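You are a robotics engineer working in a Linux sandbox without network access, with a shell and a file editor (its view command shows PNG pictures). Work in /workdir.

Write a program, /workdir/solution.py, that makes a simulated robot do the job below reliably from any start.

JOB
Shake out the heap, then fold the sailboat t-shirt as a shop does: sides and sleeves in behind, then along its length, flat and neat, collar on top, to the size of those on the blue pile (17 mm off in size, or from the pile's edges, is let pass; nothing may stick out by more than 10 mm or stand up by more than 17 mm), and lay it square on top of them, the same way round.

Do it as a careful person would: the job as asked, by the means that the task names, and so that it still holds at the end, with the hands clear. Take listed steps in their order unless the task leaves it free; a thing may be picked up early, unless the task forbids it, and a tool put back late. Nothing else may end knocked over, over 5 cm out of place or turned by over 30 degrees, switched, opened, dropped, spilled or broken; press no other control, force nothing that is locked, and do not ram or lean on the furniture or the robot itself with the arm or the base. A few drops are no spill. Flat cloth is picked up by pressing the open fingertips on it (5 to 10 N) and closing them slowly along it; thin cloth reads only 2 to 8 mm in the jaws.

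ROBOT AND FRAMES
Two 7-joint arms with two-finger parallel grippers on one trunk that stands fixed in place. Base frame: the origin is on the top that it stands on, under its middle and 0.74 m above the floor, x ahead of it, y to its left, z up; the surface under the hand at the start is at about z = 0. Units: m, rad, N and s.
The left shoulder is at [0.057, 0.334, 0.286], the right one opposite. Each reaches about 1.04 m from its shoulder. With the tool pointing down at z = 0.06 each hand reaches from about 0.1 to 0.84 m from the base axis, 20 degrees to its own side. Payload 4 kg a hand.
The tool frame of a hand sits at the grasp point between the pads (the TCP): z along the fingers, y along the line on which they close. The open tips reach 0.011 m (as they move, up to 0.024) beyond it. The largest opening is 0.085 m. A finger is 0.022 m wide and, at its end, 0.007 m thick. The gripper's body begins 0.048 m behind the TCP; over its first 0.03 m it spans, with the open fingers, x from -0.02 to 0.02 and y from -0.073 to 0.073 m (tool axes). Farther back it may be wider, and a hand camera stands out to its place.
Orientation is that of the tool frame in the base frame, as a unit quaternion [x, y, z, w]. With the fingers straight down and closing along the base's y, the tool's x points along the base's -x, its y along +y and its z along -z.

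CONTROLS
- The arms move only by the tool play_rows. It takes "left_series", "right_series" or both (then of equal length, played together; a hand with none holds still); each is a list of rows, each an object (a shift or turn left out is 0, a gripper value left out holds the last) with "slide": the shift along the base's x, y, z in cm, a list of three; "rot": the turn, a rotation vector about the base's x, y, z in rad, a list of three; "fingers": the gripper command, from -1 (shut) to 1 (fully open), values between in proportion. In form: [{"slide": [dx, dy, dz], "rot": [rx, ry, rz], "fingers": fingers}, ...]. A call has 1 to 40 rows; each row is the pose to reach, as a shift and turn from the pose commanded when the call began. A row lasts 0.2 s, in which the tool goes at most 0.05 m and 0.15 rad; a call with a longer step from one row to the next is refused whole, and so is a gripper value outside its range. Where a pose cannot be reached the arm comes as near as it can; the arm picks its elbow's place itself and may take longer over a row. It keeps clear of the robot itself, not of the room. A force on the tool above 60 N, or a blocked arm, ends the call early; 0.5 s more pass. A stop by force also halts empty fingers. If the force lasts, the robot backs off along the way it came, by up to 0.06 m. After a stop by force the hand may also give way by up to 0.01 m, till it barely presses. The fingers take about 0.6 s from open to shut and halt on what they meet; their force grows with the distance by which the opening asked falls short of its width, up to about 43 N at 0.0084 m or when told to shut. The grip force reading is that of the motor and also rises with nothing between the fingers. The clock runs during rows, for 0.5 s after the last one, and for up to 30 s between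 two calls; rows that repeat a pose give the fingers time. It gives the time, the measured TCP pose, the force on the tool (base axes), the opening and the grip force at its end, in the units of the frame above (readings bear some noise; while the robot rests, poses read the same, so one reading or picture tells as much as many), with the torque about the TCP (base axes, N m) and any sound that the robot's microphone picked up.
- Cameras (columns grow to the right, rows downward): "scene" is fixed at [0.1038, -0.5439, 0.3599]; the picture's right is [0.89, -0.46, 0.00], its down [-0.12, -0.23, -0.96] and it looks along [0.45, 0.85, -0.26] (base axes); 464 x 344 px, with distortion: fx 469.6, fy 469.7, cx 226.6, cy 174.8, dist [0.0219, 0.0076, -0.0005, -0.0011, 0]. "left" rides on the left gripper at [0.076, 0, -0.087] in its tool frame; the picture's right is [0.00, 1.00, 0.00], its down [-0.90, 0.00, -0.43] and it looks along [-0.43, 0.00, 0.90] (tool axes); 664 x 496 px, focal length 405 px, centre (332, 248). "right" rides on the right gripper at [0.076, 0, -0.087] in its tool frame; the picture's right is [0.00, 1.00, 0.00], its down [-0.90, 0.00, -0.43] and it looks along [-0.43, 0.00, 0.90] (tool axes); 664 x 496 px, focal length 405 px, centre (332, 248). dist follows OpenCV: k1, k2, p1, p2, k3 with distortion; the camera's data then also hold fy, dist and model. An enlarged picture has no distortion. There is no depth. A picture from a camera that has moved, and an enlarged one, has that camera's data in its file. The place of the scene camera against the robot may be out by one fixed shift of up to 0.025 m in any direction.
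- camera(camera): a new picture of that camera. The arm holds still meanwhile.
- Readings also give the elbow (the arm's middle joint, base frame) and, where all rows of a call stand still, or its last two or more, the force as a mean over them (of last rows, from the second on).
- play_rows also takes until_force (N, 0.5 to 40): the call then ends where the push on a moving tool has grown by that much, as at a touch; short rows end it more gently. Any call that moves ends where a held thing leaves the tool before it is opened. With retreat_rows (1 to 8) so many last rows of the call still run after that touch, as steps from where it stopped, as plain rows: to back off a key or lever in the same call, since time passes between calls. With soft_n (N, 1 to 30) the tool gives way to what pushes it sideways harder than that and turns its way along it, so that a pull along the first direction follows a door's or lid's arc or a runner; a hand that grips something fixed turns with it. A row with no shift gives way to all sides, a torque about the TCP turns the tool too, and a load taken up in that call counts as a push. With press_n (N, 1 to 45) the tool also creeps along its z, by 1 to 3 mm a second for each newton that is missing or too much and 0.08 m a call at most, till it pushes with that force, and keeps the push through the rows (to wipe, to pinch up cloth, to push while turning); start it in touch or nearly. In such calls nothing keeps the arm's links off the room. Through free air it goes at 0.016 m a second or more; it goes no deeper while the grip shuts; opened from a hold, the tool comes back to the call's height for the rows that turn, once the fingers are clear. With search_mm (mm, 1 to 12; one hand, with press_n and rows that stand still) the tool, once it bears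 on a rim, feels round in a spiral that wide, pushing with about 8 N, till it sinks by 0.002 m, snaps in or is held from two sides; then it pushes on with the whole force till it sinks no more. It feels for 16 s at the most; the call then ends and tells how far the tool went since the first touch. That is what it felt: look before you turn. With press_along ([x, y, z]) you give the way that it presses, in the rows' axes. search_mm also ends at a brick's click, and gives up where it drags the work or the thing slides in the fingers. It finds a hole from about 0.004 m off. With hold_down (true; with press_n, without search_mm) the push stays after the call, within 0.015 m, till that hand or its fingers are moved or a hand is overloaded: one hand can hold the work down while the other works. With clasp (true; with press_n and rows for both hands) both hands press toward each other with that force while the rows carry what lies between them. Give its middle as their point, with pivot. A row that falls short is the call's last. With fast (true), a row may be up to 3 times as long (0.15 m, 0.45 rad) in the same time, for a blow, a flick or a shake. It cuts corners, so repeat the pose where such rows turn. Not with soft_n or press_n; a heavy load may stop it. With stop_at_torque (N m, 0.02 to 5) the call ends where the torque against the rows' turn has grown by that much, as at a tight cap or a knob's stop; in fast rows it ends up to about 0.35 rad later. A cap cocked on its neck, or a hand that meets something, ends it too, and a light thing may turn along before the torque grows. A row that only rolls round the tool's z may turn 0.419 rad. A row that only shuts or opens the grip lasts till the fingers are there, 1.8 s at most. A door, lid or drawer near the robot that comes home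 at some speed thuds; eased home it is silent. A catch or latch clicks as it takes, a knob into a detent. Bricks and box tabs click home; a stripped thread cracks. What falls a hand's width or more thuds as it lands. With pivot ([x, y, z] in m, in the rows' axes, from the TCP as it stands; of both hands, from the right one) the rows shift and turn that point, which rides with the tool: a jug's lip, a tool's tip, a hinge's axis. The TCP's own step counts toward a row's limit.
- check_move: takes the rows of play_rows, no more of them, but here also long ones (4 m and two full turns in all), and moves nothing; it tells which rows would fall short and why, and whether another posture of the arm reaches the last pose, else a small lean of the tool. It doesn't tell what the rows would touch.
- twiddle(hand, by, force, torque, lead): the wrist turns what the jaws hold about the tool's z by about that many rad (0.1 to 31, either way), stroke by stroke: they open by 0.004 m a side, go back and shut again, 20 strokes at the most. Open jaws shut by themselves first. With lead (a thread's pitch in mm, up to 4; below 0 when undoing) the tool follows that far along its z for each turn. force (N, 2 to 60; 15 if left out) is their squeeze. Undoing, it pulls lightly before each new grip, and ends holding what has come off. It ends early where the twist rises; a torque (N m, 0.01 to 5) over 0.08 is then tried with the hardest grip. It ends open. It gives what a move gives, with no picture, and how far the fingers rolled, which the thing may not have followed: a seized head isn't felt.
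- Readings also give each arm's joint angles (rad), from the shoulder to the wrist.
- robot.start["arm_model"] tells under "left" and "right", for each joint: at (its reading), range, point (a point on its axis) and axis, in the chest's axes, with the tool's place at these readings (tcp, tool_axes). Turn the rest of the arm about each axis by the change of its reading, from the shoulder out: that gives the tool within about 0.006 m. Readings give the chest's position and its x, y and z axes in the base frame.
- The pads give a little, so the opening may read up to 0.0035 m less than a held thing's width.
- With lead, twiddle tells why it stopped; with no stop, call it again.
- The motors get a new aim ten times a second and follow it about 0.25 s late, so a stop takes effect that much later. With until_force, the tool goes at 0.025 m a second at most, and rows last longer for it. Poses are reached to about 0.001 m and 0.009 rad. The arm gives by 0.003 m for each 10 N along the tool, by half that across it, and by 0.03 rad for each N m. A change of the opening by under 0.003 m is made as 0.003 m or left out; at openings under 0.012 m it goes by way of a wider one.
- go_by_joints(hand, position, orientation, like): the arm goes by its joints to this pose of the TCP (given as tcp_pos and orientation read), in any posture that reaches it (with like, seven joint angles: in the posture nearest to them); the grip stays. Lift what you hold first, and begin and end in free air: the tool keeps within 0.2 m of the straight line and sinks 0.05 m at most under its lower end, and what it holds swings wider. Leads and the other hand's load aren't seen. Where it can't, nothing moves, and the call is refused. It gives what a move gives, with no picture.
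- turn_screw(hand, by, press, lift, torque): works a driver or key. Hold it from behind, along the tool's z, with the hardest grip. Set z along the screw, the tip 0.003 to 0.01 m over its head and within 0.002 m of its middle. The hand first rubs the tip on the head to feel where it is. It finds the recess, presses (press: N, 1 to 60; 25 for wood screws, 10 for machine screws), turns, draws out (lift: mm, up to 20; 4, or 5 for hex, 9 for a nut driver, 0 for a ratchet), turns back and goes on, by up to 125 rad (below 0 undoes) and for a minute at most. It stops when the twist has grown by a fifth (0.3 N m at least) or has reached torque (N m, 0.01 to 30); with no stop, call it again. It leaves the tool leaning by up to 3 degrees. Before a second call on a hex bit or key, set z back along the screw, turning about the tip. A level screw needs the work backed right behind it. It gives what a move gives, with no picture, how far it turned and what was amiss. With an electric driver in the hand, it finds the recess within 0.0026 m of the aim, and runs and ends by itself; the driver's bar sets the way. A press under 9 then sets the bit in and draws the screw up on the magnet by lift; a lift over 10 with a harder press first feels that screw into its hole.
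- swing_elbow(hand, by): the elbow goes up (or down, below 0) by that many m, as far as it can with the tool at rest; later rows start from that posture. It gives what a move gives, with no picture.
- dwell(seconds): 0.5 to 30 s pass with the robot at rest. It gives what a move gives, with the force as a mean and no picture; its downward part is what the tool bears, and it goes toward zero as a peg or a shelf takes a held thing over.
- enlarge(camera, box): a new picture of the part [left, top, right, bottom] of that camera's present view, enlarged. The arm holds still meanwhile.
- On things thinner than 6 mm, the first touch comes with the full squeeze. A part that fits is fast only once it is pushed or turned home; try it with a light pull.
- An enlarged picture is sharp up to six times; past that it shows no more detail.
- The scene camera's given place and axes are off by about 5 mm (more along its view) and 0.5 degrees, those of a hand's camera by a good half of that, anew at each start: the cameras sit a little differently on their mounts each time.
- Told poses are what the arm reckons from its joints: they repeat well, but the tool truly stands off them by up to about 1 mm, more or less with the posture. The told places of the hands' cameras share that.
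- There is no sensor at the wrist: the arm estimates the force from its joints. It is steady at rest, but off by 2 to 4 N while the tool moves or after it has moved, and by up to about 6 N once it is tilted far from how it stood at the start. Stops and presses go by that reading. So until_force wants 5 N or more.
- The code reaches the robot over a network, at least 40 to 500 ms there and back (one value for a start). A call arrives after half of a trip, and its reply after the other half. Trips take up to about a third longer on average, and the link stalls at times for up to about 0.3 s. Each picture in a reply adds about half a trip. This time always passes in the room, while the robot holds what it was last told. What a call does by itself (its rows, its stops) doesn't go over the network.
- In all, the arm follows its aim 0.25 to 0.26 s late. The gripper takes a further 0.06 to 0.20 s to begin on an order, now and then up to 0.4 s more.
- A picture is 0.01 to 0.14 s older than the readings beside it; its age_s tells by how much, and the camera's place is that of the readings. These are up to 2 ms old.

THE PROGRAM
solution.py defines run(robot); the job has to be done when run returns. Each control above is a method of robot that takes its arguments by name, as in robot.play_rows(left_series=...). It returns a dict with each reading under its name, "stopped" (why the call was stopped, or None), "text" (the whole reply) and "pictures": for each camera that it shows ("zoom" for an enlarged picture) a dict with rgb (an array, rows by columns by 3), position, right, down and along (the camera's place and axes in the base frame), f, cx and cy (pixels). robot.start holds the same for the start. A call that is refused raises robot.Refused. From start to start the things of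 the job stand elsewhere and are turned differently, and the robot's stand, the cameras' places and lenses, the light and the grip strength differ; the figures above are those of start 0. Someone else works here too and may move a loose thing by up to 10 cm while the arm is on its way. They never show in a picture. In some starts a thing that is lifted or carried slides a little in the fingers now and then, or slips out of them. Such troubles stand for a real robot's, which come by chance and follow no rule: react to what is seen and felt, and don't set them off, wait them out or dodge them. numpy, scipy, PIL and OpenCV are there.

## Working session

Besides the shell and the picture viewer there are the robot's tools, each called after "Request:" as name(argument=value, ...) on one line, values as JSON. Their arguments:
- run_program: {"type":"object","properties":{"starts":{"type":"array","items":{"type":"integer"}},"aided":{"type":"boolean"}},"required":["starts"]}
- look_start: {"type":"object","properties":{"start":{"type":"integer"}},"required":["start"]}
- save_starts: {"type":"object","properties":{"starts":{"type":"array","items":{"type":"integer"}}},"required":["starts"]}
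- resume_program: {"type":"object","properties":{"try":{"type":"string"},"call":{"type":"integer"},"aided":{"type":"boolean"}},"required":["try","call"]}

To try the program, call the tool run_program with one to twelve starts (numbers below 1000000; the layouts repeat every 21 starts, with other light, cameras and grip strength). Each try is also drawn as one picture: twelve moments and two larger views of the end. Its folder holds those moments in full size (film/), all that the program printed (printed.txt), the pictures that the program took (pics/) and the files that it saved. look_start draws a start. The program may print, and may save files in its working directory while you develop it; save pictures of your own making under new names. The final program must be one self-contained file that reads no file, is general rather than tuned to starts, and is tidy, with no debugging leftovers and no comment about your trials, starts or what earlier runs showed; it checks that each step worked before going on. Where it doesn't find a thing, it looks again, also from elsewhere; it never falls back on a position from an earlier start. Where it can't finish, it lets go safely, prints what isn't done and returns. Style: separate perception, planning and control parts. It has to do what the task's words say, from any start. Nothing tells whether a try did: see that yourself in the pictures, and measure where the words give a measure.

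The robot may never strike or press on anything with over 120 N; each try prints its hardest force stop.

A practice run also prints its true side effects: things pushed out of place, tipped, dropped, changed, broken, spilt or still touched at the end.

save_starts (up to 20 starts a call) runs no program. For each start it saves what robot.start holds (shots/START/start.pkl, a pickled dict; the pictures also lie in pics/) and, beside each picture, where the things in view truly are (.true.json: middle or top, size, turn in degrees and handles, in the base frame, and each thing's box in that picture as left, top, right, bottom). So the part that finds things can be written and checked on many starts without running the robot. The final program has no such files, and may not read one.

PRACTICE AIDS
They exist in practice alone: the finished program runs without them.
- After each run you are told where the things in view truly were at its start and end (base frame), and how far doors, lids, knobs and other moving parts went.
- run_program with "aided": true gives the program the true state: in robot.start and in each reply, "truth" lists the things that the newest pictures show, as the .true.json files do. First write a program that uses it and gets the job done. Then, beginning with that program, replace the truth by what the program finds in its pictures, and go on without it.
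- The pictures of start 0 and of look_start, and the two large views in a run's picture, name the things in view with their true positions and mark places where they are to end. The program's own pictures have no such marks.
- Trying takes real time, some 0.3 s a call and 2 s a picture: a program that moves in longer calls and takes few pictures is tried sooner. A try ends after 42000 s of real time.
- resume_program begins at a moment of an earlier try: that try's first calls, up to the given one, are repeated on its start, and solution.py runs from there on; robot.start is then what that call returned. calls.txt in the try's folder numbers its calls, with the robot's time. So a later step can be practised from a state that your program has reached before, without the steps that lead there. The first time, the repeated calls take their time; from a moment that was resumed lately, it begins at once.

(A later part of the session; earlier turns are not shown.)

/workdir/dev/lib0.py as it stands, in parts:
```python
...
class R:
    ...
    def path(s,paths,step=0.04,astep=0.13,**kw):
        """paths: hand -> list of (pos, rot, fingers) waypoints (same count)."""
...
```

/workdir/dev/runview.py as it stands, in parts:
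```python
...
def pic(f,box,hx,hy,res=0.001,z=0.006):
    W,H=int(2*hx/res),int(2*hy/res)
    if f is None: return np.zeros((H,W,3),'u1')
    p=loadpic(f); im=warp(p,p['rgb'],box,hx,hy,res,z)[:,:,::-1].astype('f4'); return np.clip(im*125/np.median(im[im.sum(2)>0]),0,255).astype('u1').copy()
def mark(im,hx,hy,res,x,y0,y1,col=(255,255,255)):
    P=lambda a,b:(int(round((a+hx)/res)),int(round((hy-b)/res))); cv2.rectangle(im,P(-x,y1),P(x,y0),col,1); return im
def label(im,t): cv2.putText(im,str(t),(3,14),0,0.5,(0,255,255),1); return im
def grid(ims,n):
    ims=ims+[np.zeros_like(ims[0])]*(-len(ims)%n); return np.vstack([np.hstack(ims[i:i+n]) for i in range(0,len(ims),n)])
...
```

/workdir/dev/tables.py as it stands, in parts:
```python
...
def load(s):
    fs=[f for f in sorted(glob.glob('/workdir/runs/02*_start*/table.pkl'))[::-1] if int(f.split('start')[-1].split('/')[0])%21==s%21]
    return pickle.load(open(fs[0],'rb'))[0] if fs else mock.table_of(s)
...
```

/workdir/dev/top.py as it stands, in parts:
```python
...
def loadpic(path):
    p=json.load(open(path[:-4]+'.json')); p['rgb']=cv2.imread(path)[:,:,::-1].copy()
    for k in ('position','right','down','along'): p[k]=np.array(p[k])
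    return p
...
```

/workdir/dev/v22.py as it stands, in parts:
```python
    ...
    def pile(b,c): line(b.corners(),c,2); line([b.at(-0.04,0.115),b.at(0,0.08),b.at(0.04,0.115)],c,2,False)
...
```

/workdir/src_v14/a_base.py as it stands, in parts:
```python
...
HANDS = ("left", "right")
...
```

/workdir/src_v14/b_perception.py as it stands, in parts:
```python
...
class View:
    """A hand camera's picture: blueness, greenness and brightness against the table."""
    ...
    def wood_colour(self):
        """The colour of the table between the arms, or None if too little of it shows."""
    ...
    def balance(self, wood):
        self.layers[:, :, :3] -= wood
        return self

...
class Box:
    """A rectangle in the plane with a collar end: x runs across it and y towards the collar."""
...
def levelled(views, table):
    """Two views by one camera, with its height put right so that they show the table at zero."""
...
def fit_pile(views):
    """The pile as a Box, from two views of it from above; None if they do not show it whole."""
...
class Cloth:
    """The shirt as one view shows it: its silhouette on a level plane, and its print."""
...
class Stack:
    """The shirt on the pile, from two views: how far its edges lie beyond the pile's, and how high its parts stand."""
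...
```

Request:
run_program(starts=[540,541,542,543,544,545,546,547,548,549,550,551])

```text
start 540: the program ran to its end; ended at 383 s after 209 calls; force stops 0; side effects: none; picture: runs/028_start540/film.png
truly, at the start (base frame, m): sailboat t-shirt middle [0.644, -0.038, 0.032], its own corners (two of the hem, then the upper outer ends) [[0.723, -0.032, 0.001], [0.651, -0.042, 0.001], [0.592, 0.059, 0.001], [0.701, -0.114, 0.001]], the middle of its top edge [0.56, -0.018, 0.005], 20% lying open; folded t-shirt middle [0.441, 0.162, 0.031], turned -169.0 degrees; folded t-shirt middle [0.453, 0.151, 0.01], turned -172.0 degrees
truly, at the end (base frame, m): sailboat t-shirt middle [0.425, 0.187, 0.055], its own corners (two of the hem, then the upper outer ends) [[0.445, 0.108, 0.057], [0.416, 0.098, 0.054], [0.4, 0.142, 0.05], [0.485, 0.187, 0.052]], the middle of its top edge [0.451, 0.075, 0.043], 27% lying open
The shirt lies folded on the pile.

start 541: the program ran to its end; ended at 476 s after 264 calls; force stops 0; side effects: none; picture: runs/028_start541/film.png
truly, at the start (base frame, m): sailboat t-shirt middle [0.382, -0.281, 0.032], its own corners (two of the hem, then the upper outer ends) [[0.454, -0.314, 0.001], [0.386, -0.287, 0.001], [0.385, -0.171, 0.001], [0.394, -0.375, 0.001]], the middle of its top edge [0.319, -0.221, 0.005], 21% lying open; folded t-shirt middle [0.496, 0.022, 0.031], turned 144.0 degrees; folded t-shirt middle [0.496, 0.006, 0.01], turned 142.0 degrees
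truly, at the end (base frame, m): sailboat t-shirt middle [0.503, 0.034, 0.055], its own corners (two of the hem, then the upper outer ends) [[0.495, -0.053, 0.05], [0.456, -0.03, 0.056], [0.449, 0.047, 0.051], [0.519, 0.016, 0.059]], the middle of its top edge [0.441, -0.065, 0.043], 28% lying open; folded t-shirt middle [0.497, 0.027, 0.031], turned 148.0 degrees
The shirt lies folded on the pile.

start 542: the program ran to its end; ended at 434 s after 248 calls; force stops 0; side effects: none; picture: runs/028_start542/film.png
truly, at the start (base frame, m): sailboat t-shirt middle [0.275, -0.418, 0.032], its own corners (two of the hem, then the upper outer ends) [[0.276, -0.497, 0.001], [0.271, -0.424, 0.001], [0.375, -0.372, 0.001], [0.196, -0.47, 0.001]], the middle of its top edge [0.301, -0.335, 0.005], 21% lying open; folded t-shirt middle [0.572, -0.204, 0.031], turned 97.0 degrees; folded t-shirt middle [0.56, -0.213, 0.01], turned 94.0 degrees
truly, at the end (base frame, m): sailboat t-shirt middle [0.586, -0.199, 0.054], its own corners (two of the hem, then the upper outer ends) [[0.498, -0.214, 0.057], [0.51, -0.194, 0.05], [0.578, -0.147, 0.056], [0.575, -0.177, 0.069]], the middle of its top edge [0.463, -0.222, 0.044], 29% lying open; folded t-shirt middle [0.571, -0.204, 0.031], turned 97.0 degrees
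The shirt lies folded on the pile.

start 543: the program ran to its end; ended at 343 s after 198 calls; force stops 0; side effects: none; picture: runs/028_start543/film.png
truly, at the start (base frame, m): sailboat t-shirt middle [0.62, -0.055, 0.032], its own corners (two of the hem, then the upper outer ends) [[0.699, -0.048, 0.001], [0.627, -0.059, 0.001], [0.567, 0.041, 0.001], [0.678, -0.13, 0.001]], the middle of its top edge [0.536, -0.036, 0.005], 21% lying open; folded t-shirt middle [0.437, 0.267, 0.031], turned 176.0 degrees; folded t-shirt middle [0.436, 0.257, 0.01], turned 173.0 degrees
truly, at the end (base frame, m): sailboat t-shirt middle [0.436, 0.28, 0.055], its own corners (two of the hem, then the upper outer ends) [[0.472, 0.197, 0.052], [0.428, 0.198, 0.052], [0.399, 0.272, 0.052], [0.497, 0.285, 0.05]], the middle of its top edge [0.415, 0.165, 0.043], 28% lying open; folded t-shirt middle [0.437, 0.267, 0.031], turned 176.0 degrees
The shirt lies folded on the pile.

start 544: the program ran to its end; ended at 707 s after 393 calls; force stops 0; side effects: none; picture: runs/028_start544/film.png
truly, at the start (base frame, m): sailboat t-shirt middle [0.478, 0.224, 0.032], its own corners (two of the hem, then the upper outer ends) [[0.535, 0.278, 0.001], [0.485, 0.226, 0.001], [0.376, 0.268, 0.001], [0.569, 0.2, 0.001]], the middle of its top edge [0.399, 0.188, 0.005], 21% lying open; folded t-shirt middle [0.21, 0.199, 0.031], turned -144.0 degrees; folded t-shirt middle [0.214, 0.19, 0.01], turned -147.0 degrees
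truly, at the end (base frame, m): sailboat t-shirt middle [0.197, 0.212, 0.055], its own corners (two of the hem, then the upper outer ends) [[0.26, 0.156, 0.057], [0.234, 0.152, 0.051], [0.178, 0.161, 0.057], [0.262, 0.229, 0.051]], the middle of its top edge [0.268, 0.116, 0.043], 28% lying open; folded t-shirt middle [0.209, 0.199, 0.031], turned -144.0 degrees; folded t-shirt middle [0.214, 0.19, 0.01], turned -147.0 degrees
The shirt lies folded on the pile.

start 545: the program ran to its end; ended at 446 s after 271 calls; force stops 0; side effects: none; picture: runs/028_start545/film.png
truly, at the start (base frame, m): sailboat t-shirt middle [0.342, -0.383, 0.032], its own corners (two of the hem, then the upper outer ends) [[0.406, -0.43, 0.001], [0.345, -0.39, 0.001], [0.368, -0.275, 0.001], [0.335, -0.477, 0.001]], the middle of its top edge [0.293, -0.312, 0.005], 20% lying open; folded t-shirt middle [0.368, -0.031, 0.031], turned 144.0 degrees; folded t-shirt middle [0.368, -0.047, 0.01], turned 141.0 degrees
truly, at the end (base frame, m): sailboat t-shirt middle [0.369, -0.014, 0.054], its own corners (two of the hem, then the upper outer ends) [[0.352, -0.077, 0.058], [0.321, -0.07, 0.051], [0.329, -0.01, 0.056], [0.428, -0.065, 0.059]], the middle of its top edge [0.299, -0.118, 0.042], 29% lying open; folded t-shirt middle [0.369, -0.025, 0.031], turned 150.0 degrees; folded t-shirt middle [0.363, -0.036, 0.01], turned 146.0 degrees
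The shirt lies folded on the pile.

start 546: the program ran to its end; ended at 552 s after 283 calls; force stops 0; side effects: none; picture: runs/028_start546/film.png
truly, at the start (base frame, m): sailboat t-shirt middle [0.446, -0.018, 0.032], its own corners (two of the hem, then the upper outer ends) [[0.524, -0.003, 0.001], [0.453, -0.02, 0.001], [0.385, 0.074, 0.001], [0.51, -0.087, 0.001]], the middle of its top edge [0.36, -0.006, 0.005], 21% lying open; folded t-shirt middle [0.266, 0.206, 0.031], turned -165.0 degrees; folded t-shirt middle [0.278, 0.196, 0.01], turned -168.0 degrees
truly, at the end (base frame, m): sailboat t-shirt middle [0.259, 0.234, 0.055], its own corners (two of the hem, then the upper outer ends) [[0.285, 0.163, 0.052], [0.272, 0.159, 0.056], [0.241, 0.22, 0.055], [0.334, 0.234, 0.047]], the middle of its top edge [0.288, 0.118, 0.043], 28% lying open; folded t-shirt middle [0.263, 0.224, 0.031], turned -166.0 degrees; folded t-shirt middle [0.271, 0.22, 0.01], turned -167.0 degrees
The shirt lies folded on the pile.

start 547: the program ran to its end; ended at 393 s after 220 calls; force stops 0; side effects: none; picture: runs/028_start547/film.png
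truly, at the start (base frame, m): sailboat t-shirt middle [0.372, -0.062, 0.032], its own corners (two of the hem, then the upper outer ends) [[0.451, -0.067, 0.001], [0.378, -0.066, 0.001], [0.335, 0.042, 0.001], [0.417, -0.145, 0.001]], the middle of its top edge [0.292, -0.029, 0.005], 21% lying open; folded t-shirt middle [0.321, 0.262, 0.031], turned -176.0 degrees; folded t-shirt middle [0.328, 0.25, 0.01], turned -179.0 degrees
truly, at the end (base frame, m): sailboat t-shirt middle [0.317, 0.273, 0.055], its own corners (two of the hem, then the upper outer ends) [[0.331, 0.199, 0.051], [0.283, 0.19, 0.048], [0.265, 0.252, 0.059], [0.353, 0.261, 0.059]], the middle of its top edge [0.316, 0.157, 0.043], 27% lying open; folded t-shirt middle [0.321, 0.262, 0.031], turned -176.0 degrees; folded t-shirt middle [0.328, 0.25, 0.01], turned -179.0 degrees
The shirt lies folded on the pile.

start 548: the program ran to its end; ended at 418 s after 227 calls; force stops 0; side effects: none; picture: runs/028_start548/film.png
truly, at the start (base frame, m): sailboat t-shirt middle [0.579, -0.032, 0.032], its own corners (two of the hem, then the upper outer ends) [[0.658, -0.039, 0.001], [0.585, -0.036, 0.001], [0.544, 0.073, 0.001], [0.622, -0.116, 0.001]], the middle of its top edge [0.499, 0.003, 0.005], 21% lying open; folded t-shirt middle [0.35, 0.158, 0.031], turned 153.0 degrees; folded t-shirt middle [0.354, 0.149, 0.01], turned 151.0 degrees
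truly, at the end (base frame, m): sailboat t-shirt middle [0.348, 0.191, 0.054], its own corners (two of the hem, then the upper outer ends) [[0.32, 0.113, 0.051], [0.3, 0.132, 0.057], [0.301, 0.216, 0.058], [0.378, 0.165, 0.051]], the middle of its top edge [0.3, 0.079, 0.043], 28% lying open; folded t-shirt middle [0.354, 0.17, 0.01], turned 152.0 degrees
The shirt lies folded on the pile.

start 549: the program ran to its end; ended at 369 s after 220 calls; force stops 0; side effects: none; picture: runs/028_start549/film.png
truly, at the start (base frame, m): sailboat t-shirt middle [0.602, -0.077, 0.032], its own corners (two of the hem, then the upper outer ends) [[0.681, -0.073, 0.001], [0.609, -0.081, 0.001], [0.552, 0.021, 0.001], [0.657, -0.154, 0.001]], the middle of its top edge [0.518, -0.055, 0.005], 21% lying open; folded t-shirt middle [0.394, 0.252, 0.031], turned -166.0 degrees; folded t-shirt middle [0.406, 0.242, 0.01], turned -169.0 degrees
truly, at the end (base frame, m): sailboat t-shirt middle [0.395, 0.271, 0.055], its own corners (two of the hem, then the upper outer ends) [[0.418, 0.198, 0.052], [0.395, 0.196, 0.056], [0.37, 0.255, 0.056], [0.433, 0.261, 0.051]], the middle of its top edge [0.424, 0.156, 0.043], 27% lying open; folded t-shirt middle [0.394, 0.253, 0.031], turned -166.0 degrees; folded t-shirt middle [0.406, 0.242, 0.01], turned -169.0 degrees
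The shirt lies folded on the pile.

start 550: the program ran to its end; ended at 393 s after 217 calls; force stops 0; side effects: none; picture: runs/028_start550/film.png
truly, at the start (base frame, m): sailboat t-shirt middle [0.443, -0.03, 0.032], its own corners (two of the hem, then the upper outer ends) [[0.52, -0.009, 0.001], [0.45, -0.032, 0.001], [0.374, 0.056, 0.001], [0.513, -0.094, 0.001]], the middle of its top edge [0.356, -0.025, 0.005], 21% lying open; folded t-shirt middle [0.259, 0.216, 0.031], turned -169.0 degrees; folded t-shirt middle [0.272, 0.206, 0.01], turned -171.0 degrees
truly, at the end (base frame, m): sailboat t-shirt middle [0.257, 0.232, 0.054], its own corners (two of the hem, then the upper outer ends) [[0.297, 0.165, 0.052], [0.251, 0.155, 0.05], [0.274, 0.227, 0.053], [0.291, 0.243, 0.059]], the middle of its top edge [0.266, 0.11, 0.043], 29% lying open; folded t-shirt middle [0.259, 0.216, 0.031], turned -169.0 degrees; folded t-shirt middle [0.272, 0.206, 0.01], turned -171.0 degrees
The shirt lies folded on the pile.

start 551: the program ran to its end; ended at 544 s after 302 calls; force stops 0; side effects: none; picture: runs/028_start551/film.png
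truly, at the start (base frame, m): sailboat t-shirt middle [0.294, -0.326, 0.032], its own corners (two of the hem, then the upper outer ends) [[0.344, -0.388, 0.001], [0.295, -0.334, 0.001], [0.346, -0.228, 0.001], [0.264, -0.415, 0.001]], the middle of its top edge [0.264, -0.245, 0.005], 21% lying open; folded t-shirt middle [0.256, -0.073, 0.031], turned 130.0 degrees; folded t-shirt middle [0.247, -0.078, 0.01], turned 128.0 degrees
truly, at the end (base frame, m): sailboat t-shirt middle [0.265, -0.045, 0.054], its own corners (two of the hem, then the upper outer ends) [[0.226, -0.114, 0.051], [0.191, -0.086, 0.052], [0.225, -0.038, 0.05], [0.282, -0.079, 0.053]], the middle of its top edge [0.184, -0.125, 0.043], 29% lying open; folded t-shirt middle [0.264, -0.053, 0.031], turned 134.0 degrees; folded t-shirt middle [0.255, -0.055, 0.01], turned 132.0 degrees
The shirt lies folded on the pile.
```

```bash
cd /workdir; for d in runs/028_*; do [ -d keep/$(basename $d) ] || cp -al $d keep/; done; cmp solution.py dev/sol.py && echo same; for d in runs/028_*; do echo $d $(wc -l < $d/printed.txt) $(cat $d/printed.txt | tr '\n' '|' | cut -c1-200) $(ls $d/pics/*zoom.png | wc -l); done; ls runs/028_start544 runs/028_start544/film; cat dev/v12.py; grep -n "class Stack" -A42 src/b_perception.py; tail -12 runs/028_start544/calls.txt | cut -c1-150
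```

```text
same
runs/028_start540 1 The shirt lies folded on the pile.| 18
runs/028_start541 1 The shirt lies folded on the pile.| 21
runs/028_start542 1 The shirt lies folded on the pile.| 17
runs/028_start543 1 The shirt lies folded on the pile.| 17
runs/028_start544 1 The shirt lies folded on the pile.| 28
runs/028_start545 1 The shirt lies folded on the pile.| 19
runs/028_start546 1 The shirt lies folded on the pile.| 27
runs/028_start547 1 The shirt lies folded on the pile.| 19
runs/028_start548 1 The shirt lies folded on the pile.| 20
runs/028_start549 1 The shirt lies folded on the pile.| 18
runs/028_start550 1 The shirt lies folded on the pile.| 18
runs/028_start551 1 The shirt lies folded on the pile.| 27
runs/028_start544:
calls.txt
film
film.png
pics
printed.txt
solution.py

runs/028_start544/film:
00_0s.png
01_28s.png
02_81s.png
03_109s.png
04_136s.png
05_179s.png
06_229s.png
07_287s.png
08_371s.png
09_467s.png
10_583s.png
11_707s.png
import sys
from runview import *
ims=[]
for d in sorted(sum((glob.glob(f'/workdir/runs/{b}_start*') for b in sys.argv[1:]),[])):
    try: r=Run(os.path.basename(d))
    except Exception: continue
    if not r.g('STACK') or not r.at('STACK',-1,2): continue
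    p=nums([x for x in r.g('PILE') if x[1]<r.g('STACK')[0][1]][-1][2]); pile=Box(p[1:3],p[3],0,0); res=0.0009
    ims.append(label(mark(pic(r.at('STACK',-1,2)[0],pile,0.125,0.14,res,0.059),0.125,0.14,res,0.0945,-0.1145,0.1145),r.name[1:3]+' '+str(r.start)+' L%d'%(r.start%21)))
cv2.imwrite('/workdir/view/a.png',grid(ims,6))
437:class Stack:
438-    """The shirt on the pile, from two views: how far its edges lie beyond the pile's, and how high its parts stand."""
439-
440-    def __init__(self, views, table, pile):
441-        cloths = [Cloth(view, table, pile, pile.height + 0.017) for view in views]
442-        self.cloth = cloths[0]
443-        if not self.cloth.found:
444-            raise Failure("the shirt was not seen on the pile")
445-        outlines = [pile.local(cloth.outline).T for cloth in cloths if cloth is self.cloth or cloth.whole]
446-        extents = np.mean([[x.max(), -x.min(), y.max(), -y.min()] for x, y in outlines], axis=0)
447-        self.overhang = extents - np.repeat([pile.width, pile.length], 2) / 2
448-        self.offset = (self.overhang[::2] - self.overhang[1::2]) / 2
449-        self.skew = wrap(fit_box(self.cloth.mask, pile.angle).angle - pile.angle)
450-        places = points_of(~grown(~self.cloth.mask, 0.008))[::3]
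451-        self.places, heights = one_surface(places, relief(views, places))
452-        near = spatial.cKDTree(self.places).query(self.places, 12)[1]
453-        self.top = np.median(heights)
454-        self.rise = np.median(heights[near], axis=1) - self.top
455-
456-    def bumps(self, least):
457-        """The highest place that rises by more than least, and the next one a hand's width from it."""
458-        high = self.places[np.argsort(-self.rise)[:np.sum(self.rise > least)]]
459-        return [*high[:1], *high[np.linalg.norm(high - high[:1], axis=1) > 0.11][:1]]
460-
461-    def lies_off(self, limit):
462-        """Whether an edge is off by more than a limit, and would be better with the shirt moved."""
463-        return np.abs(self.overhang).max() > limit and (np.linalg.norm(self.offset) > 0.005 or abs(self.skew) > 0.06)
464-
465-    def faults(self, limit):
466-        """What is amiss by more than a limit, in words."""
467-        size = self.overhang.reshape(2, 2).sum(1)
468-        checks = {"the print is not on top": not self.cloth.face_up,
469-                  "it is not the size of the pile": np.abs(size).max() > limit,
470-                  "it is not square on the pile": np.abs(self.overhang).max() > limit,
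471-                  "a part of it stands up": self.rise.max() > limit}
472-        return [fault for fault, found in checks.items() if found]
382 694.2 s play_rows
383 695.5 s play_rows
384 695.6 s check_move
385 696.6 s play_rows
386 697.0 s check_move
387 702.6 s play_rows
388 703.7 s dwell
389 703.8 s enlarge
390 704.1 s check_move
391 705.4 s play_rows
392 706.5 s dwell
393 706.6 s enlarge
```

```bash
cd /workdir/dev; cat runview.py; cat top.py | head -30; cat ../runs/028_start544/pics/393_zoom.json | head -c 700; ls ../runs/028_start544/pics | tail -5
```

```text
import re,sys,glob,os,numpy as np,cv2
from sol import *
from stereo import warp,truepile,heights,show
from top import loadpic
def nums(t): return [float(x) for x in re.findall(r'-?\d+\.?\d*(?:e[-+]?\d+)?',t)]
class Run:
    def __init__(s,name):
        s.name=name; s.dir=f'/workdir/runs/{name}'; s.L=open(s.dir+'/log.txt').read().split('\n'); s.start=int(name.split('start')[-1])
        s.zoom={}; fs=sorted(glob.glob(s.dir+'/pics/*zoom.png'),key=lambda f:int(os.path.basename(f).split('_')[0])); ns=[int(l.split()[0][1:]) for l in s.L if l.startswith('#') and ' enlarge ' in l]
        s.zoom=dict(zip(ns,fs)); s.ev=[]; n=0
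        for l in s.L:
            if l.startswith('#'): n=int(l.split()[0][1:])
            elif l and l.split()[0].isupper(): s.ev.append((l.split()[0],n,l))
        g=lambda k:[e for e in s.ev if e[0]==k]; s.g=g
        if g('SITE'): v=nums(g('SITE')[0][2]); s.site=Box(v[:2],v[2],0.32,0.44)
        if g('BODY'): b=nums(g('BODY')[0][2]); s.body=Box(s.site.at(b[0],b[1]),s.site.angle+b[2],b[3],b[4])
        s.pile=truepile(s.start)
    def last(s,n,k=1): return [s.zoom[m] for m in sorted(s.zoom) if m<=n][-k:]
    def at(s,key,i=0,k=1): e=s.g(key); return s.last(e[i][1],k) if e else None
def pic(f,box,hx,hy,res=0.001,z=0.006):
    W,H=int(2*hx/res),int(2*hy/res)
    if f is None: return np.zeros((H,W,3),'u1')
    p=loadpic(f); im=warp(p,p['rgb'],box,hx,hy,res,z)[:,:,::-1].astype('f4'); return np.clip(im*125/np.median(im[im.sum(2)>0]),0,255).astype('u1').copy()
def mark(im,hx,hy,res,x,y0,y1,col=(255,255,255)):
    P=lambda a,b:(int(round((a+hx)/res)),int(round((hy-b)/res))); cv2.rectangle(im,P(-x,y1),P(x,y0),col,1); return im
def label(im,t): cv2.putText(im,str(t),(3,14),0,0.5,(0,255,255),1); return im
def grid(ims,n):
    ims=ims+[np.zeros_like(ims[0])]*(-len(ims)%n); return np.vstack([np.hstack(ims[i:i+n]) for i in range(0,len(ims),n)])
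def view_of(r,f):
    if not hasattr(r,'wood'):
        fs=sorted(glob.glob(r.dir+'/pics/*.png'),key=lambda f:int(os.path.basename(f).split('_')[0])); fs=[f for f in fs if int(os.path.basename(f).split('_')[0])>0]
        r.wood={h:View(loadpic([f for f in fs if h in os.path.basename(f)][0])).wood_colour() for h in HANDS}
        r.hand=dict(zip(r.zoom.values(),[re.search("'camera': '(\\w+)",l).group(1) for l in r.L if l.startswith('#') and ' enlarge ' in l]))
    return View(loadpic(f)).balance(r.wood[r.hand[f]])
def pile_at(r,n):
    p=nums([x for x in r.g('PILE') if x[1]<=n][-1][2]); return Box(p[1:3],*p[3:7])
def cloth_at(r,n,z):
    import tables
    return Cloth(view_of(r,r.last(n)[0]),tables.load(r.start%21),pile_at(r,n),z)
if __name__=='__main__':
    b,what=sys.argv[1:3]; R=[Run(f'{b}_start{s}') for s in sys.argv[3:]]; ims=[]
    for r in R:
        if what=='flat' and r.g('BODY'): ims.append(label(pic(r.at('BODY')[0],r.body,0.26,0.25,0.0015),r.start))
        if what=='strip' and r.g('STRIP'): ims.append(label(mark(pic(r.at('STRIP')[0],r.body,0.14,0.25,0.001,0.01),0.14,0.25,0.001,0.0945,-0.22,0.22),r.start))
        if what=='packet' and r.g('PACKET'): ims.append(label(mark(pic(r.at('PACKET')[0],Box(r.body.at(0,0.107),r.body.angle,0,0),0.14,0.15,0.0008,0.014),0.14,0.15,0.0008,0.0945,-0.1145,0.1145),r.start))
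        if what in('final','first') and r.g('STACK'): ims.append(label(mark(pic(r.at('STACK',-1 if what=='final' else 0,2)[0],r.pile,0.14,0.16,0.0008,0.056),0.14,0.16,0.0008,0.0945,-0.1145,0.1145),r.start))
    cv2.imwrite('/workdir/view/a.png',grid(ims,{'strip':6}.get(what,5 if len(ims) in(5,9,10) else 4)))
import numpy as np, cv2, pickle, json
def project(p, P):
    d=P-np.asarray(p['position'])
    z=d@np.asarray(p['along']); x=d@np.asarray(p['right'])/z; y=d@np.asarray(p['down'])/z
    if 'dist' in p and p['dist'] is not None:
        k1,k2,p1,p2,k3=p['dist']; r2=x*x+y*y; s=1+k1*r2+k2*r2**2+k3*r2**3
        x,y=x*s+2*p1*x*y+p2*(r2+2*x*x), y*s+p1*(r2+2*y*y)+2*p2*x*y
    u=p['f']*x+p['cx']; v=p.get('fy',p['f'])*y+p['cy']
    u=np.where(z>0.01,u,-1); 
    return u,v
def top(p, x0=-0.3,x1=1.0,y0=-0.8,y1=0.8,res=0.004,z=0):
    xs=np.arange(x1,x0,-res); ys=np.arange(y1,y0,-res)
    X,Y=np.meshgrid(xs,ys,indexing='ij')
    u,v=project(p,np.dstack([X,Y,np.full_like(X,z)]))
    im=cv2.remap(p['rgb'],u.astype('f4'),v.astype('f4'),cv2.INTER_LINEAR)
    h,w=p['rgb'].shape[:2]
    return im,(u>=0)&(u<w-1)&(v>=0)&(v<h-1),v
def loadpic(path):
    p=json.load(open(path[:-4]+'.json')); p['rgb']=cv2.imread(path)[:,:,::-1].copy()
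    for k in ('position','right','down','along'): p[k]=np.array(p[k])
    return p
if __name__=='__main__':
    from sheet import sheet
    ims=[];L=list(range(21))+[21,22,26]
    for s in L:
        d=pickle.load(open(f'shots/{s}/start.pkl','rb'))
        out=None
        for c in ['scene','left','right']:
            im,ok,v=top(d['pictures'][c],res=0.005)
            if out is None: out=np.zeros_like(im)
421_zoom.png
432_zoom.json
432_zoom.png
436_zoom.json
436_zoom.pngcat: ../runs/028_start544/pics/393_zoom.json: No such file or directory
```

```bash
cd /workdir/dev; grep -n "def truepile" -A8 stereo.py; python3 -c "
import json;print(json.load(open('../runs/028_start544/pics/436_zoom.json')))"; cat > v30.py <<'E'
import sys,glob,os,json,tables,util
from runview import *
from top import loadpic
num=lambda f:int(os.path.basename(f).split('_')[0])
ims=[];early=[]
for d in sorted(glob.glob(f'/workdir/runs/{sys.argv[1]}_start*')):
    s=int(d.split('start')[-1]); table=tables.load(s%21)
    fs=sorted(glob.glob(d+'/pics/*.png'),key=num); Z=[f for f in fs if 'zoom' in f]
    wood={h:View(loadpic([f for f in fs if h in os.path.basename(f) and num(f)>0][0])).wood_colour() for h in HANDS}
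    def views(pair):
        return [levelled([View(loadpic(f)).balance(wood[h]) for f in pair],table) for h in HANDS]
    pairs=[(a,b) for a,b in zip(Z,Z[1:]) if num(b)-num(a)<=8 and 0.08<np.linalg.norm(loadpic(a)['position']-loadpic(b)['position'])<0.14]
    last=pairs[-1]; pile=None
    for pair in pairs[-2::-1]:
        for V in views(pair):
            p=fit_pile(V)
            if p is not None and p.height<0.05 and not Cloth(V[0],table,p,0.055).mask[tuple(0 for _ in range(2))]: pile=p; break
        if pile is not None: break
    st=max((Stack(V,table,pile) for V in views(last)),key=lambda q:(q.cloth.whole,q.cloth.area))
    true=Box(pile.centre,pile.angle,0.189,0.229); oh=st.overhang+np.repeat([pile.width-0.189,pile.length-0.229],2)/2
    print(s,'L%d'%(s%21),'pile pic',num(pair[0]),np.round([pile.width,pile.length,pile.height],3),'stack pic',num(last[0]),'of',num(Z[-1]),'edges',np.round(oh*1000).astype(int),'size',np.round(oh.reshape(2,2).sum(1)*1000).astype(int),'top %.3f rise %.0f skew %.1f'%(st.top,st.rise.max()*1000,np.degrees(st.skew)),flush=True)
    res=0.0009; ims.append(label(mark(pic(last[0],true,0.125,0.14,res,0.059),0.125,0.14,res,0.0945,-0.1145,0.1145),f'{s} L{s%21}'))
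cv2.imwrite('/workdir/view/a.png',grid(ims,6))
E
timeout 550 ./py v30.py 028
```

```text
31:def truepile(s):
32-    import json
33-    for f in glob.glob(f'../shots/{s%21}/pics/*.true.json')+glob.glob(f'shots/{s%21}/pics/*.true.json'):
34-        d=json.load(open(f)); d=d if isinstance(d,list) else d.get('things',d)
35-        for t in d:
36-            if 'folded' in t['name'] and t['centre'][2]>0.02: return Box(t['centre'][:2],np.radians(t['yaw']+90),0.189,0.229,0.042)
{'position': [0.3738, 0.1868, 0.5394], 'right': [0.858, 0.5112, -0.0504], 'down': [0.5115, -0.8592, -0.0061], 'along': [-0.0464, -0.0206, -0.9987], 'f': 692.1, 'cx': 479.1, 'cy': 379.7, 'age_s': 0.075}
540 L15 pile pic 171 [0.192 0.23  0.039] stack pic 221 of 238 edges [ 3 -7 -7  2] size [-3 -4] top 0.066 rise 7 skew -2.3
541 L16 pile pic 221 [0.191 0.23  0.036] stack pic 285 of 299 edges [ 1  2  0 -4] size [ 3 -4] top 0.067 rise 10 skew 1.9
542 L17 pile pic 193 [0.193 0.231 0.036] stack pic 280 of 284 edges [ 8  4  3 -2] size [12  1] top 0.064 rise 11 skew 0.8
543 L18 pile pic 158 [0.19  0.23  0.038] stack pic 224 of 229 edges [ 6 -1 -3  1] size [ 6 -2] top 0.068 rise 7 skew -0.2
544 L19 pile pic 387 [0.192 0.232 0.041] stack pic 432 of 436 edges [ 3  7 -5  9] size [11  4] top 0.070 rise 8 skew 2.9
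545 L20 pile pic 225 [0.191 0.232 0.038] stack pic 283 of 303 edges [ 3 -7  6 -4] size [-4  2] top 0.067 rise 7 skew 3.3
546 L0 pile pic 229 [0.192 0.23  0.038] stack pic 292 of 321 edges [-2  3 -1  0] size [ 0 -2] top 0.067 rise 10 skew 0.7
547 L1 pile pic 196 [0.192 0.231 0.037] stack pic 248 of 253 edges [ 6 -5 -6  1] size [ 1 -4] top 0.066 rise 8 skew -2.1
548 L2 pile pic 173 [0.19  0.229 0.038] stack pic 242 of 257 edges [ 7 -6 -3  2] size [1 0] top 0.064 rise 10 skew 0.4
549 L3 pile pic 179 [0.192 0.229 0.036] stack pic 248 of 252 edges [-9 -1 -3  3] size [-10  -1] top 0.065 rise 8 skew 0.8
550 L4 pile pic 181 [0.192 0.231 0.039] stack pic 247 of 251 edges [9 2 1 7] size [11  8] top 0.066 rise 12 skew -2.1
551 L5 pile pic 234 [0.192 0.23  0.037] stack pic 302 of 339 edges [ 2  5  4 -5] size [ 7 -1] top 0.066 rise 7 skew -0.8
```

View /workdir/view/a.png

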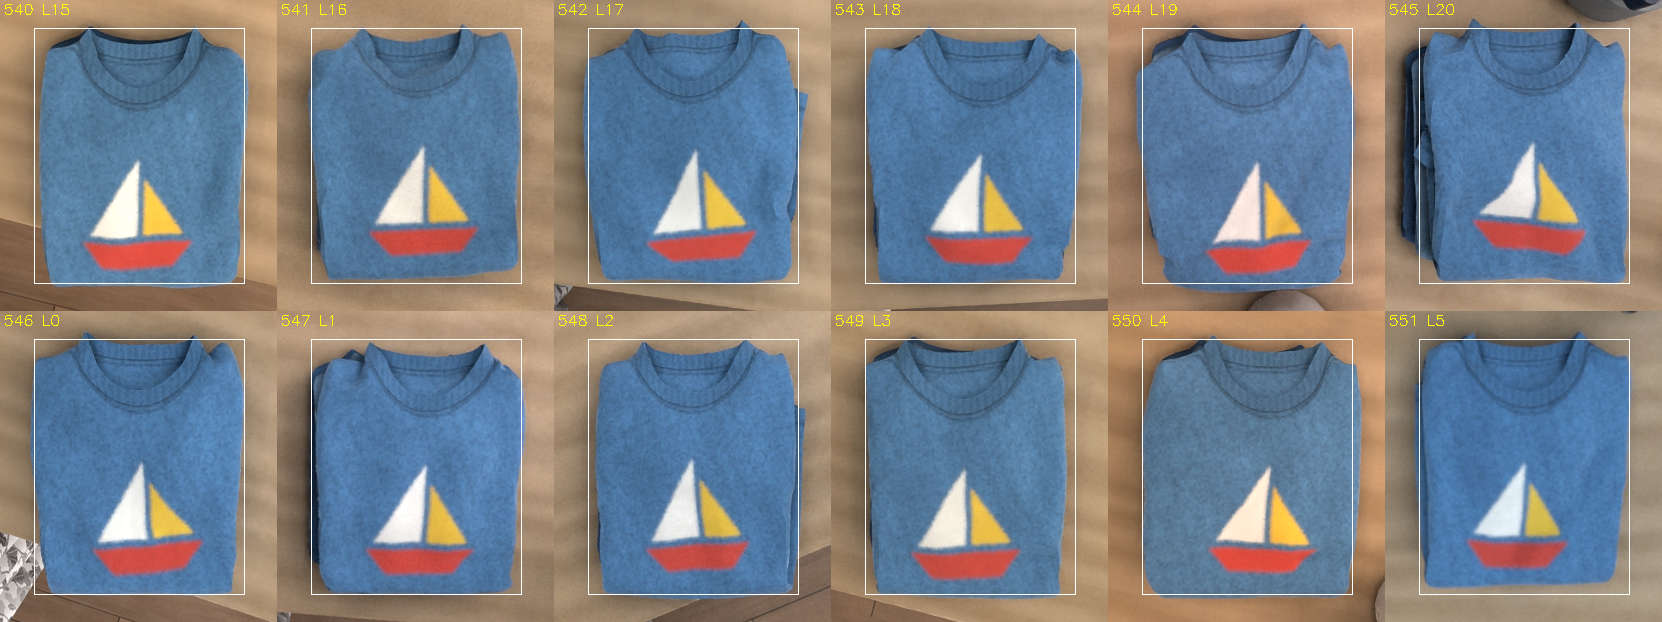

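```bash
cd /workdir/dev; cat > v31.py <<'E'
import sys,glob,os
from runview import *
num=lambda f:int(os.path.basename(f).split('_')[0])
Z=lambda s:sorted(glob.glob(f'/workdir/runs/028_start{s}/pics/*zoom.png'),key=num)
B=lambda x,y,t:Box(np.array([x,y]),np.radians(t+90),0.189,0.229)
true={541:B(.497,.027,148),542:B(.571,-.204,97),545:B(.369,-.025,150),546:B(.263,.224,-166),548:B(.350,.179,154),551:B(.264,-.053,134),540:B(.425,.177,-169),550:B(.259,.216,-169)}
ims=[]
for s,b in true.items():
    res=0.00062; im=mark(pic(Z(s)[-1],b,0.125,0.14,res,0.052),0.125,0.14,res,0.0945,-0.1145,0.1145)
    mark(im,0.125,0.14,res,0.1045,-0.1245,0.1245,(0,255,255)); ims.append(label(im,s))
cv2.imwrite('/workdir/view/a.png',grid(ims,4))
rows=[]
for s in (544,546):
    z=Z(s); z=z[2:20] if s==544 else z[6:18]
    rows+=[label(cv2.resize(cv2.imread(f),(266,200)),f'{s} {num(f)}') for f in z]
cv2.imwrite('/workdir/view/b.png',grid(rows,6))
E
./py v31.py; grep -v -E "(play_rows|check_move|dwell|enlarge|camera|swing_elbow)$" ../runs/028_*/calls.txt | cut -c9-200 | head -30
```

```text
028_start542/calls.txt:9 17.0 s go_by_joints
028_start547/calls.txt:88 181.3 s go_by_joints
028_start551/calls.txt:7 16.1 s go_by_joints
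```

View /workdir/view/a.png

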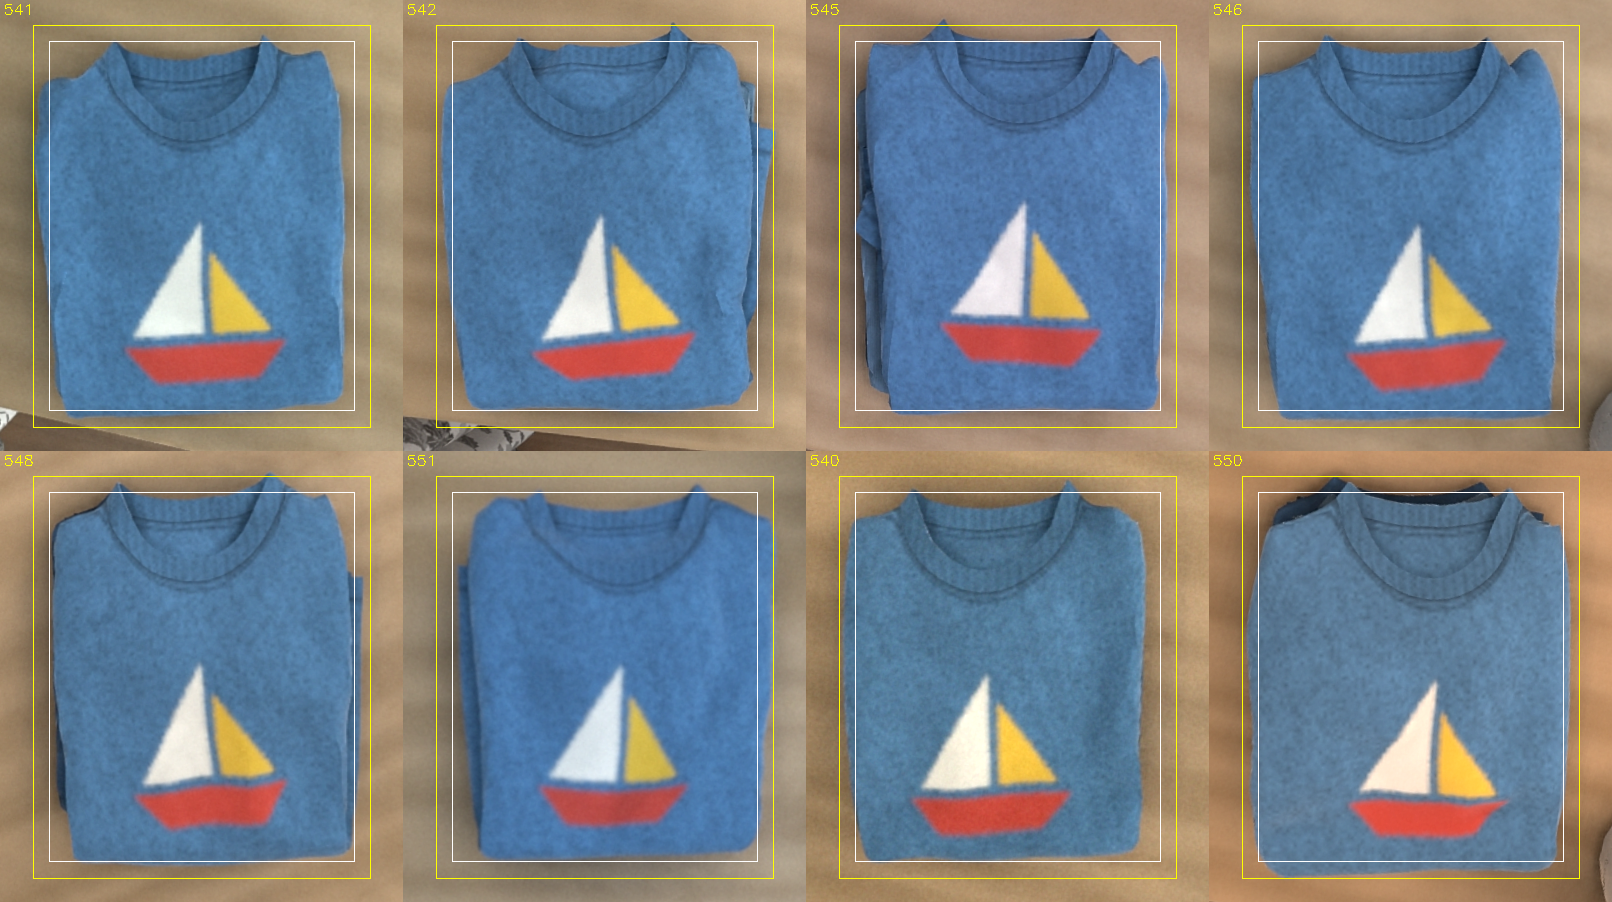

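View /workdir/view/b.png

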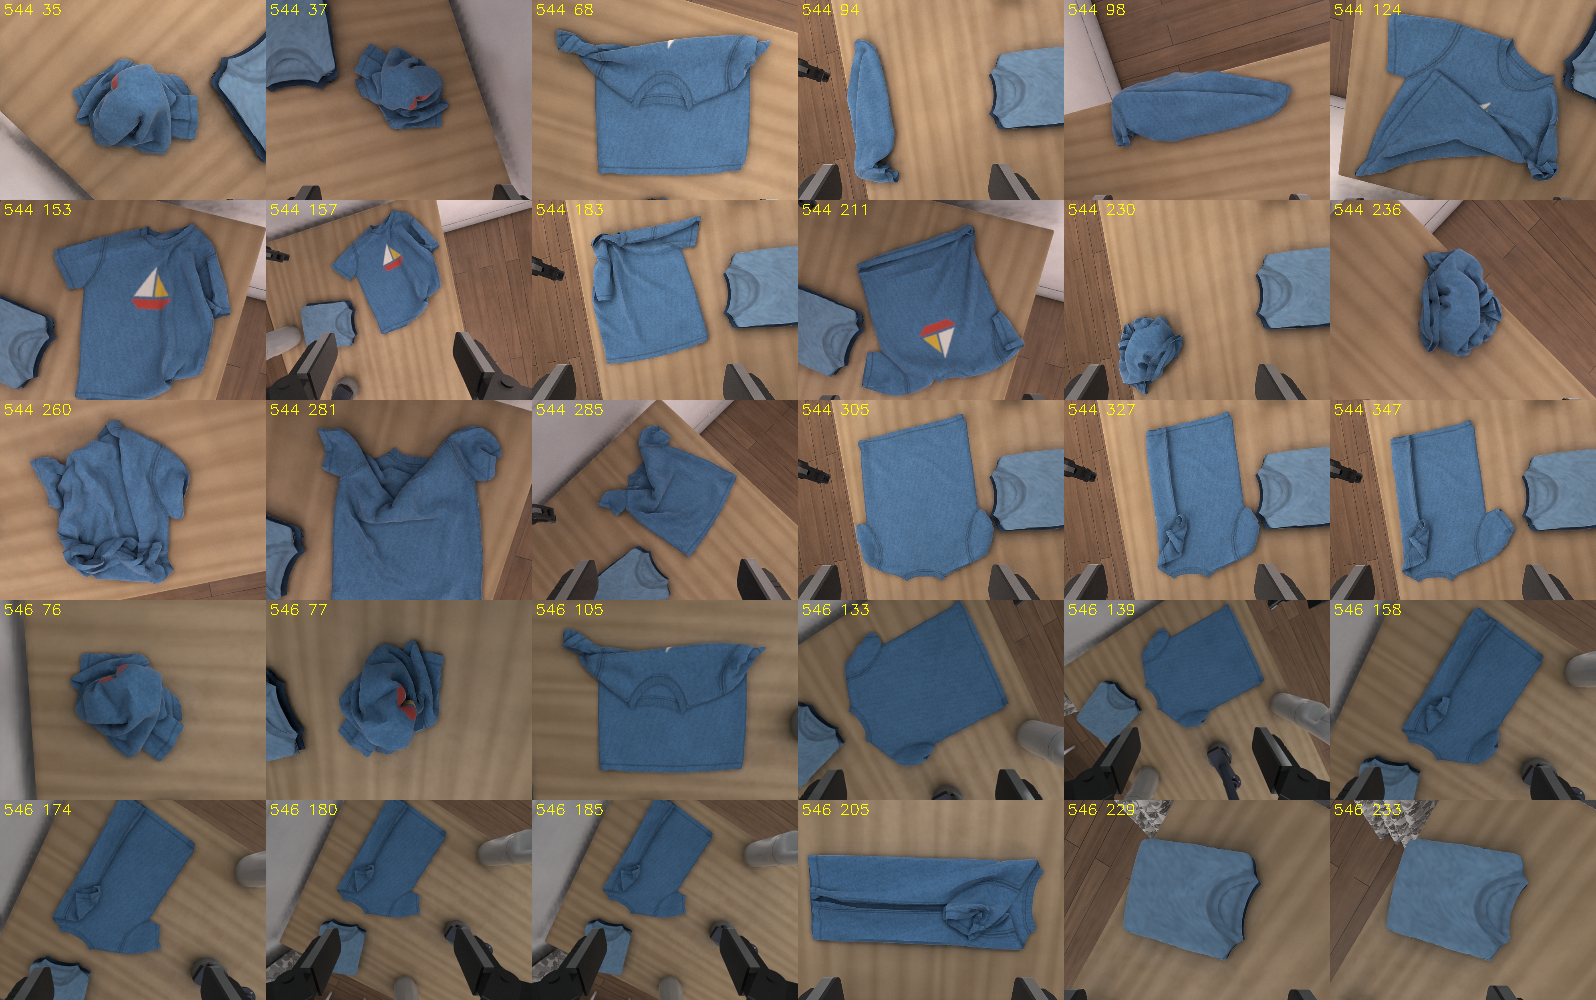

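```bash
cd /workdir; sed -n '/def touch(/,$p' src/e_control.py; sed -n '58,88p;188,212p' runs/028_start544/calls.txt | awk '{printf "%s:%s:%s ", $1,$2,substr($4,1,5)}'; python3 - <<'E'
import cv2,glob,os,numpy as np
fs=sorted(glob.glob('runs/028_start544/pics/*.png'),key=lambda f:int(os.path.basename(f).split('_')[0]))
n=lambda f:int(os.path.basename(f).split('_')[0])
sel=[f for f in fs if 68<=n(f)<=98 or 211<=n(f)<=236]
ims=[]
for f in sel:
    im=cv2.resize(cv2.imread(f),(400,300)); cv2.putText(im,os.path.basename(f),(5,20),0,0.6,(0,255,255),2); ims.append(im)
ims+=[ims[0]*0]*(-len(ims)%4)
cv2.imwrite('view/a.png',np.vstack([np.hstack(ims[i:i+4]) for i in range(0,len(ims),4)]))
E
```

```text
    def touch(self, grips, opening):
        """Sets the open fingertips on the cloth.

        A grip is the pose in which to shut, and the hand's shift from it for each metre that the jaws are open.
        """
        poses = {hand: touching(*grip, opening) for hand, grip in grips.items()}
        self.follow({hand: np.array([raised(p, 0.015), p]) for hand, p in poses.items()}, 0.045, regardless=True)

    def draw(self, move, pace):
        """Presses the fingertips on the cloth and draws it over the table, as far as the move goes."""
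        ends = {hand: np.r_[path[-1, :2], self.pose[hand][2], path[-1, 3:]] for hand, path in move.items()}
        rows, _ = in_steps({hand: np.array([self.pose[hand]] * 7 + [end] * 2) for hand, end in ends.items()}, pace, 0.1)
        self.play(rows, press_n=DRAW, press_along=[0, 0, -1])
        self.follow({hand: raised(self.pose[hand][None], 0.04) for hand in move}, regardless=True)

    def pinch(self, grips, opening, thickness):
        """Presses the fingertips on the cloth and closes them slowly along it; tells whether all hold enough."""
        widths = np.r_[[opening] * 4, np.linspace(opening, NEARLY_SHUT, int((opening - NEARLY_SHUT) / 0.009) + 2)]
        self.play({hand: self.pose[hand] + np.outer(widths - opening, shift) for hand, (_, shift) in grips.items()},
                  widths, press_n=PRESS, press_along=[0, 0, -1])
        # Shut under the press, the fingers would stall on the table before they grip hard.
        self.play({hand: np.tile(raised(self.pose[hand] - NEARLY_SHUT * shift * [1, 1, 0.5, 0, 0, 0], 0.002), (2, 1))
                   for hand, (_, shift) in grips.items()}, [0.0])
        return all(thickness < self.jaws(hand) < FULL_JAWS for hand in grips)

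    def carry(self, move, pace, shake=None):
        """Takes the pinched cloth along a move, shaking it at that knot; tells whether it got to the end.

        Cloth that slips from one hand is taken back by the other or, once past the middle, on to the end.
        """
        def go(knots):
            self.follow({hand: path[knots] for hand, path in move.items()}, pace, regardless=True)

        count = len(next(iter(move.values())))
        try:
            if shake:
                go(slice(1, shake + 1))
                self.shake(left_of(unit(self.pose["left"][:2] - self.pose["right"][:2])))
            go(slice((shake or 0) + 1, None))
            return True
        except Slipped:
            here = int(np.argmin(sum(np.linalg.norm(path[:, :3] - self.pose[hand][:3], axis=1) for hand, path in move.items())))
            onward = here >= count // 2
            with contextlib.suppress(Slipped):
                go(slice(min(here + 1, count - 1), None) if onward else slice(max(here - 1, 0), None, -1))
            return onward

    def shake(self, direction):
        swing = np.outer([1, 1, -1, -1, 1, 1, -1, -1, 0, 0], np.r_[0.04 * direction, 0, 0, 0, 0])
        rows = {hand: self.pose[hand] + swing for hand in HANDS}
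        self.play(rows, fast=True)
        self.rows_reached(rows, 0.05)

    def pat(self, move):
        """Presses with the fingertips at the end of a move, and goes back to its start."""
        self.follow({hand: path[1:] for hand, path in move.items()})
        self.play({hand: np.tile(self.pose[hand], (3, 1)) for hand in move}, press_n=PAT, press_along=[0, 0, -1])
        self.follow({hand: path[:1] for hand, path in move.items()})

    def release(self, hands, opening=0.03):
        """Opens the fingers, the lower one staying where it is, and draws the hands back along their fingers."""
        rows = {}
        for hand in hands:
            here = self.pose[hand]
            axes = tool_frames(here)[1][0]
            upper = axes[:, 1] * np.clip(axes[2, 1] / 0.3, -1, 1) * (opening - self.jaws(hand)) / 2
            shifts = [upper / 2, upper, upper - 0.012 * axes[:, 2], upper - 0.03 * axes[:, 2] + 0.004 * UP,
                      upper - 0.03 * axes[:, 2] + 0.025 * UP]
            rows[hand] = here + np.pad(shifts, ((0, 0), (0, 3)))
        self.play(rows, [opening])

    def let_go(self):
        """Sets down whatever the hands hold, and lifts them clear."""
        def to_heights(hands, lowest, highest):
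            rises = {hand: np.clip(self.pose[hand][2], lowest, highest) - self.pose[hand][2] for hand in hands}
            if any(rises.values()):
                with contextlib.suppress(Failure, self.robot.Refused):
                    self.follow({hand: raised(self.pose[hand][None], rise) for hand, rise in rises.items()})

        holding = [hand for hand in HANDS if self.jaws(hand) < FULL_JAWS]
        to_heights(holding, -np.inf, 0.09)
        if holding:
            self.play({hand: np.tile(self.pose[hand], (2, 1)) for hand in holding}, [0.04])
        to_heights(HANDS, 0.18, np.inf)
58:121.4:swing 59:121.5:check 60:121.6:camer 61:121.9:camer 62:122.2:check 63:123.2:play_ 64:126.3:play_ 65:127.8:play_ 66:127.9:check 67:132.7:play_ 68:135.8:play_ 69:136.0:check 70:141.6:play_ 71:144.3:play_ 72:144.6:check 73:150.6:play_ 74:151.9:swing 75:153.0:dwell 76:153.1:enlar 77:154.1:check 78:156.9:play_ 79:158.0:dwell 80:158.2:enlar 81:167.0:check 82:171.2:play_ 83:171.3:check 84:173.3:play_ 85:173.4:check 86:173.6:camer 87:173.8:camer 88:174.1:check 188:361.7:play_ 189:363.2:play_ 190:363.3:check 191:368.5:play_ 192:368.6:check 193:369.6:play_ 194:371.2:play_ 195:371.4:check 196:375.4:play_ 197:376.6:dwell 198:376.7:enlar 199:377.1:check 200:382.5:play_ 201:382.6:check 202:384.4:play_ 203:385.5:dwell 204:385.7:enlar 205:393.6:check 206:399.6:play_ 207:399.7:check 208:402.1:play_ 209:402.2:check 210:402.3:camer 211:402.6:camer 212:402.8:check 
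```

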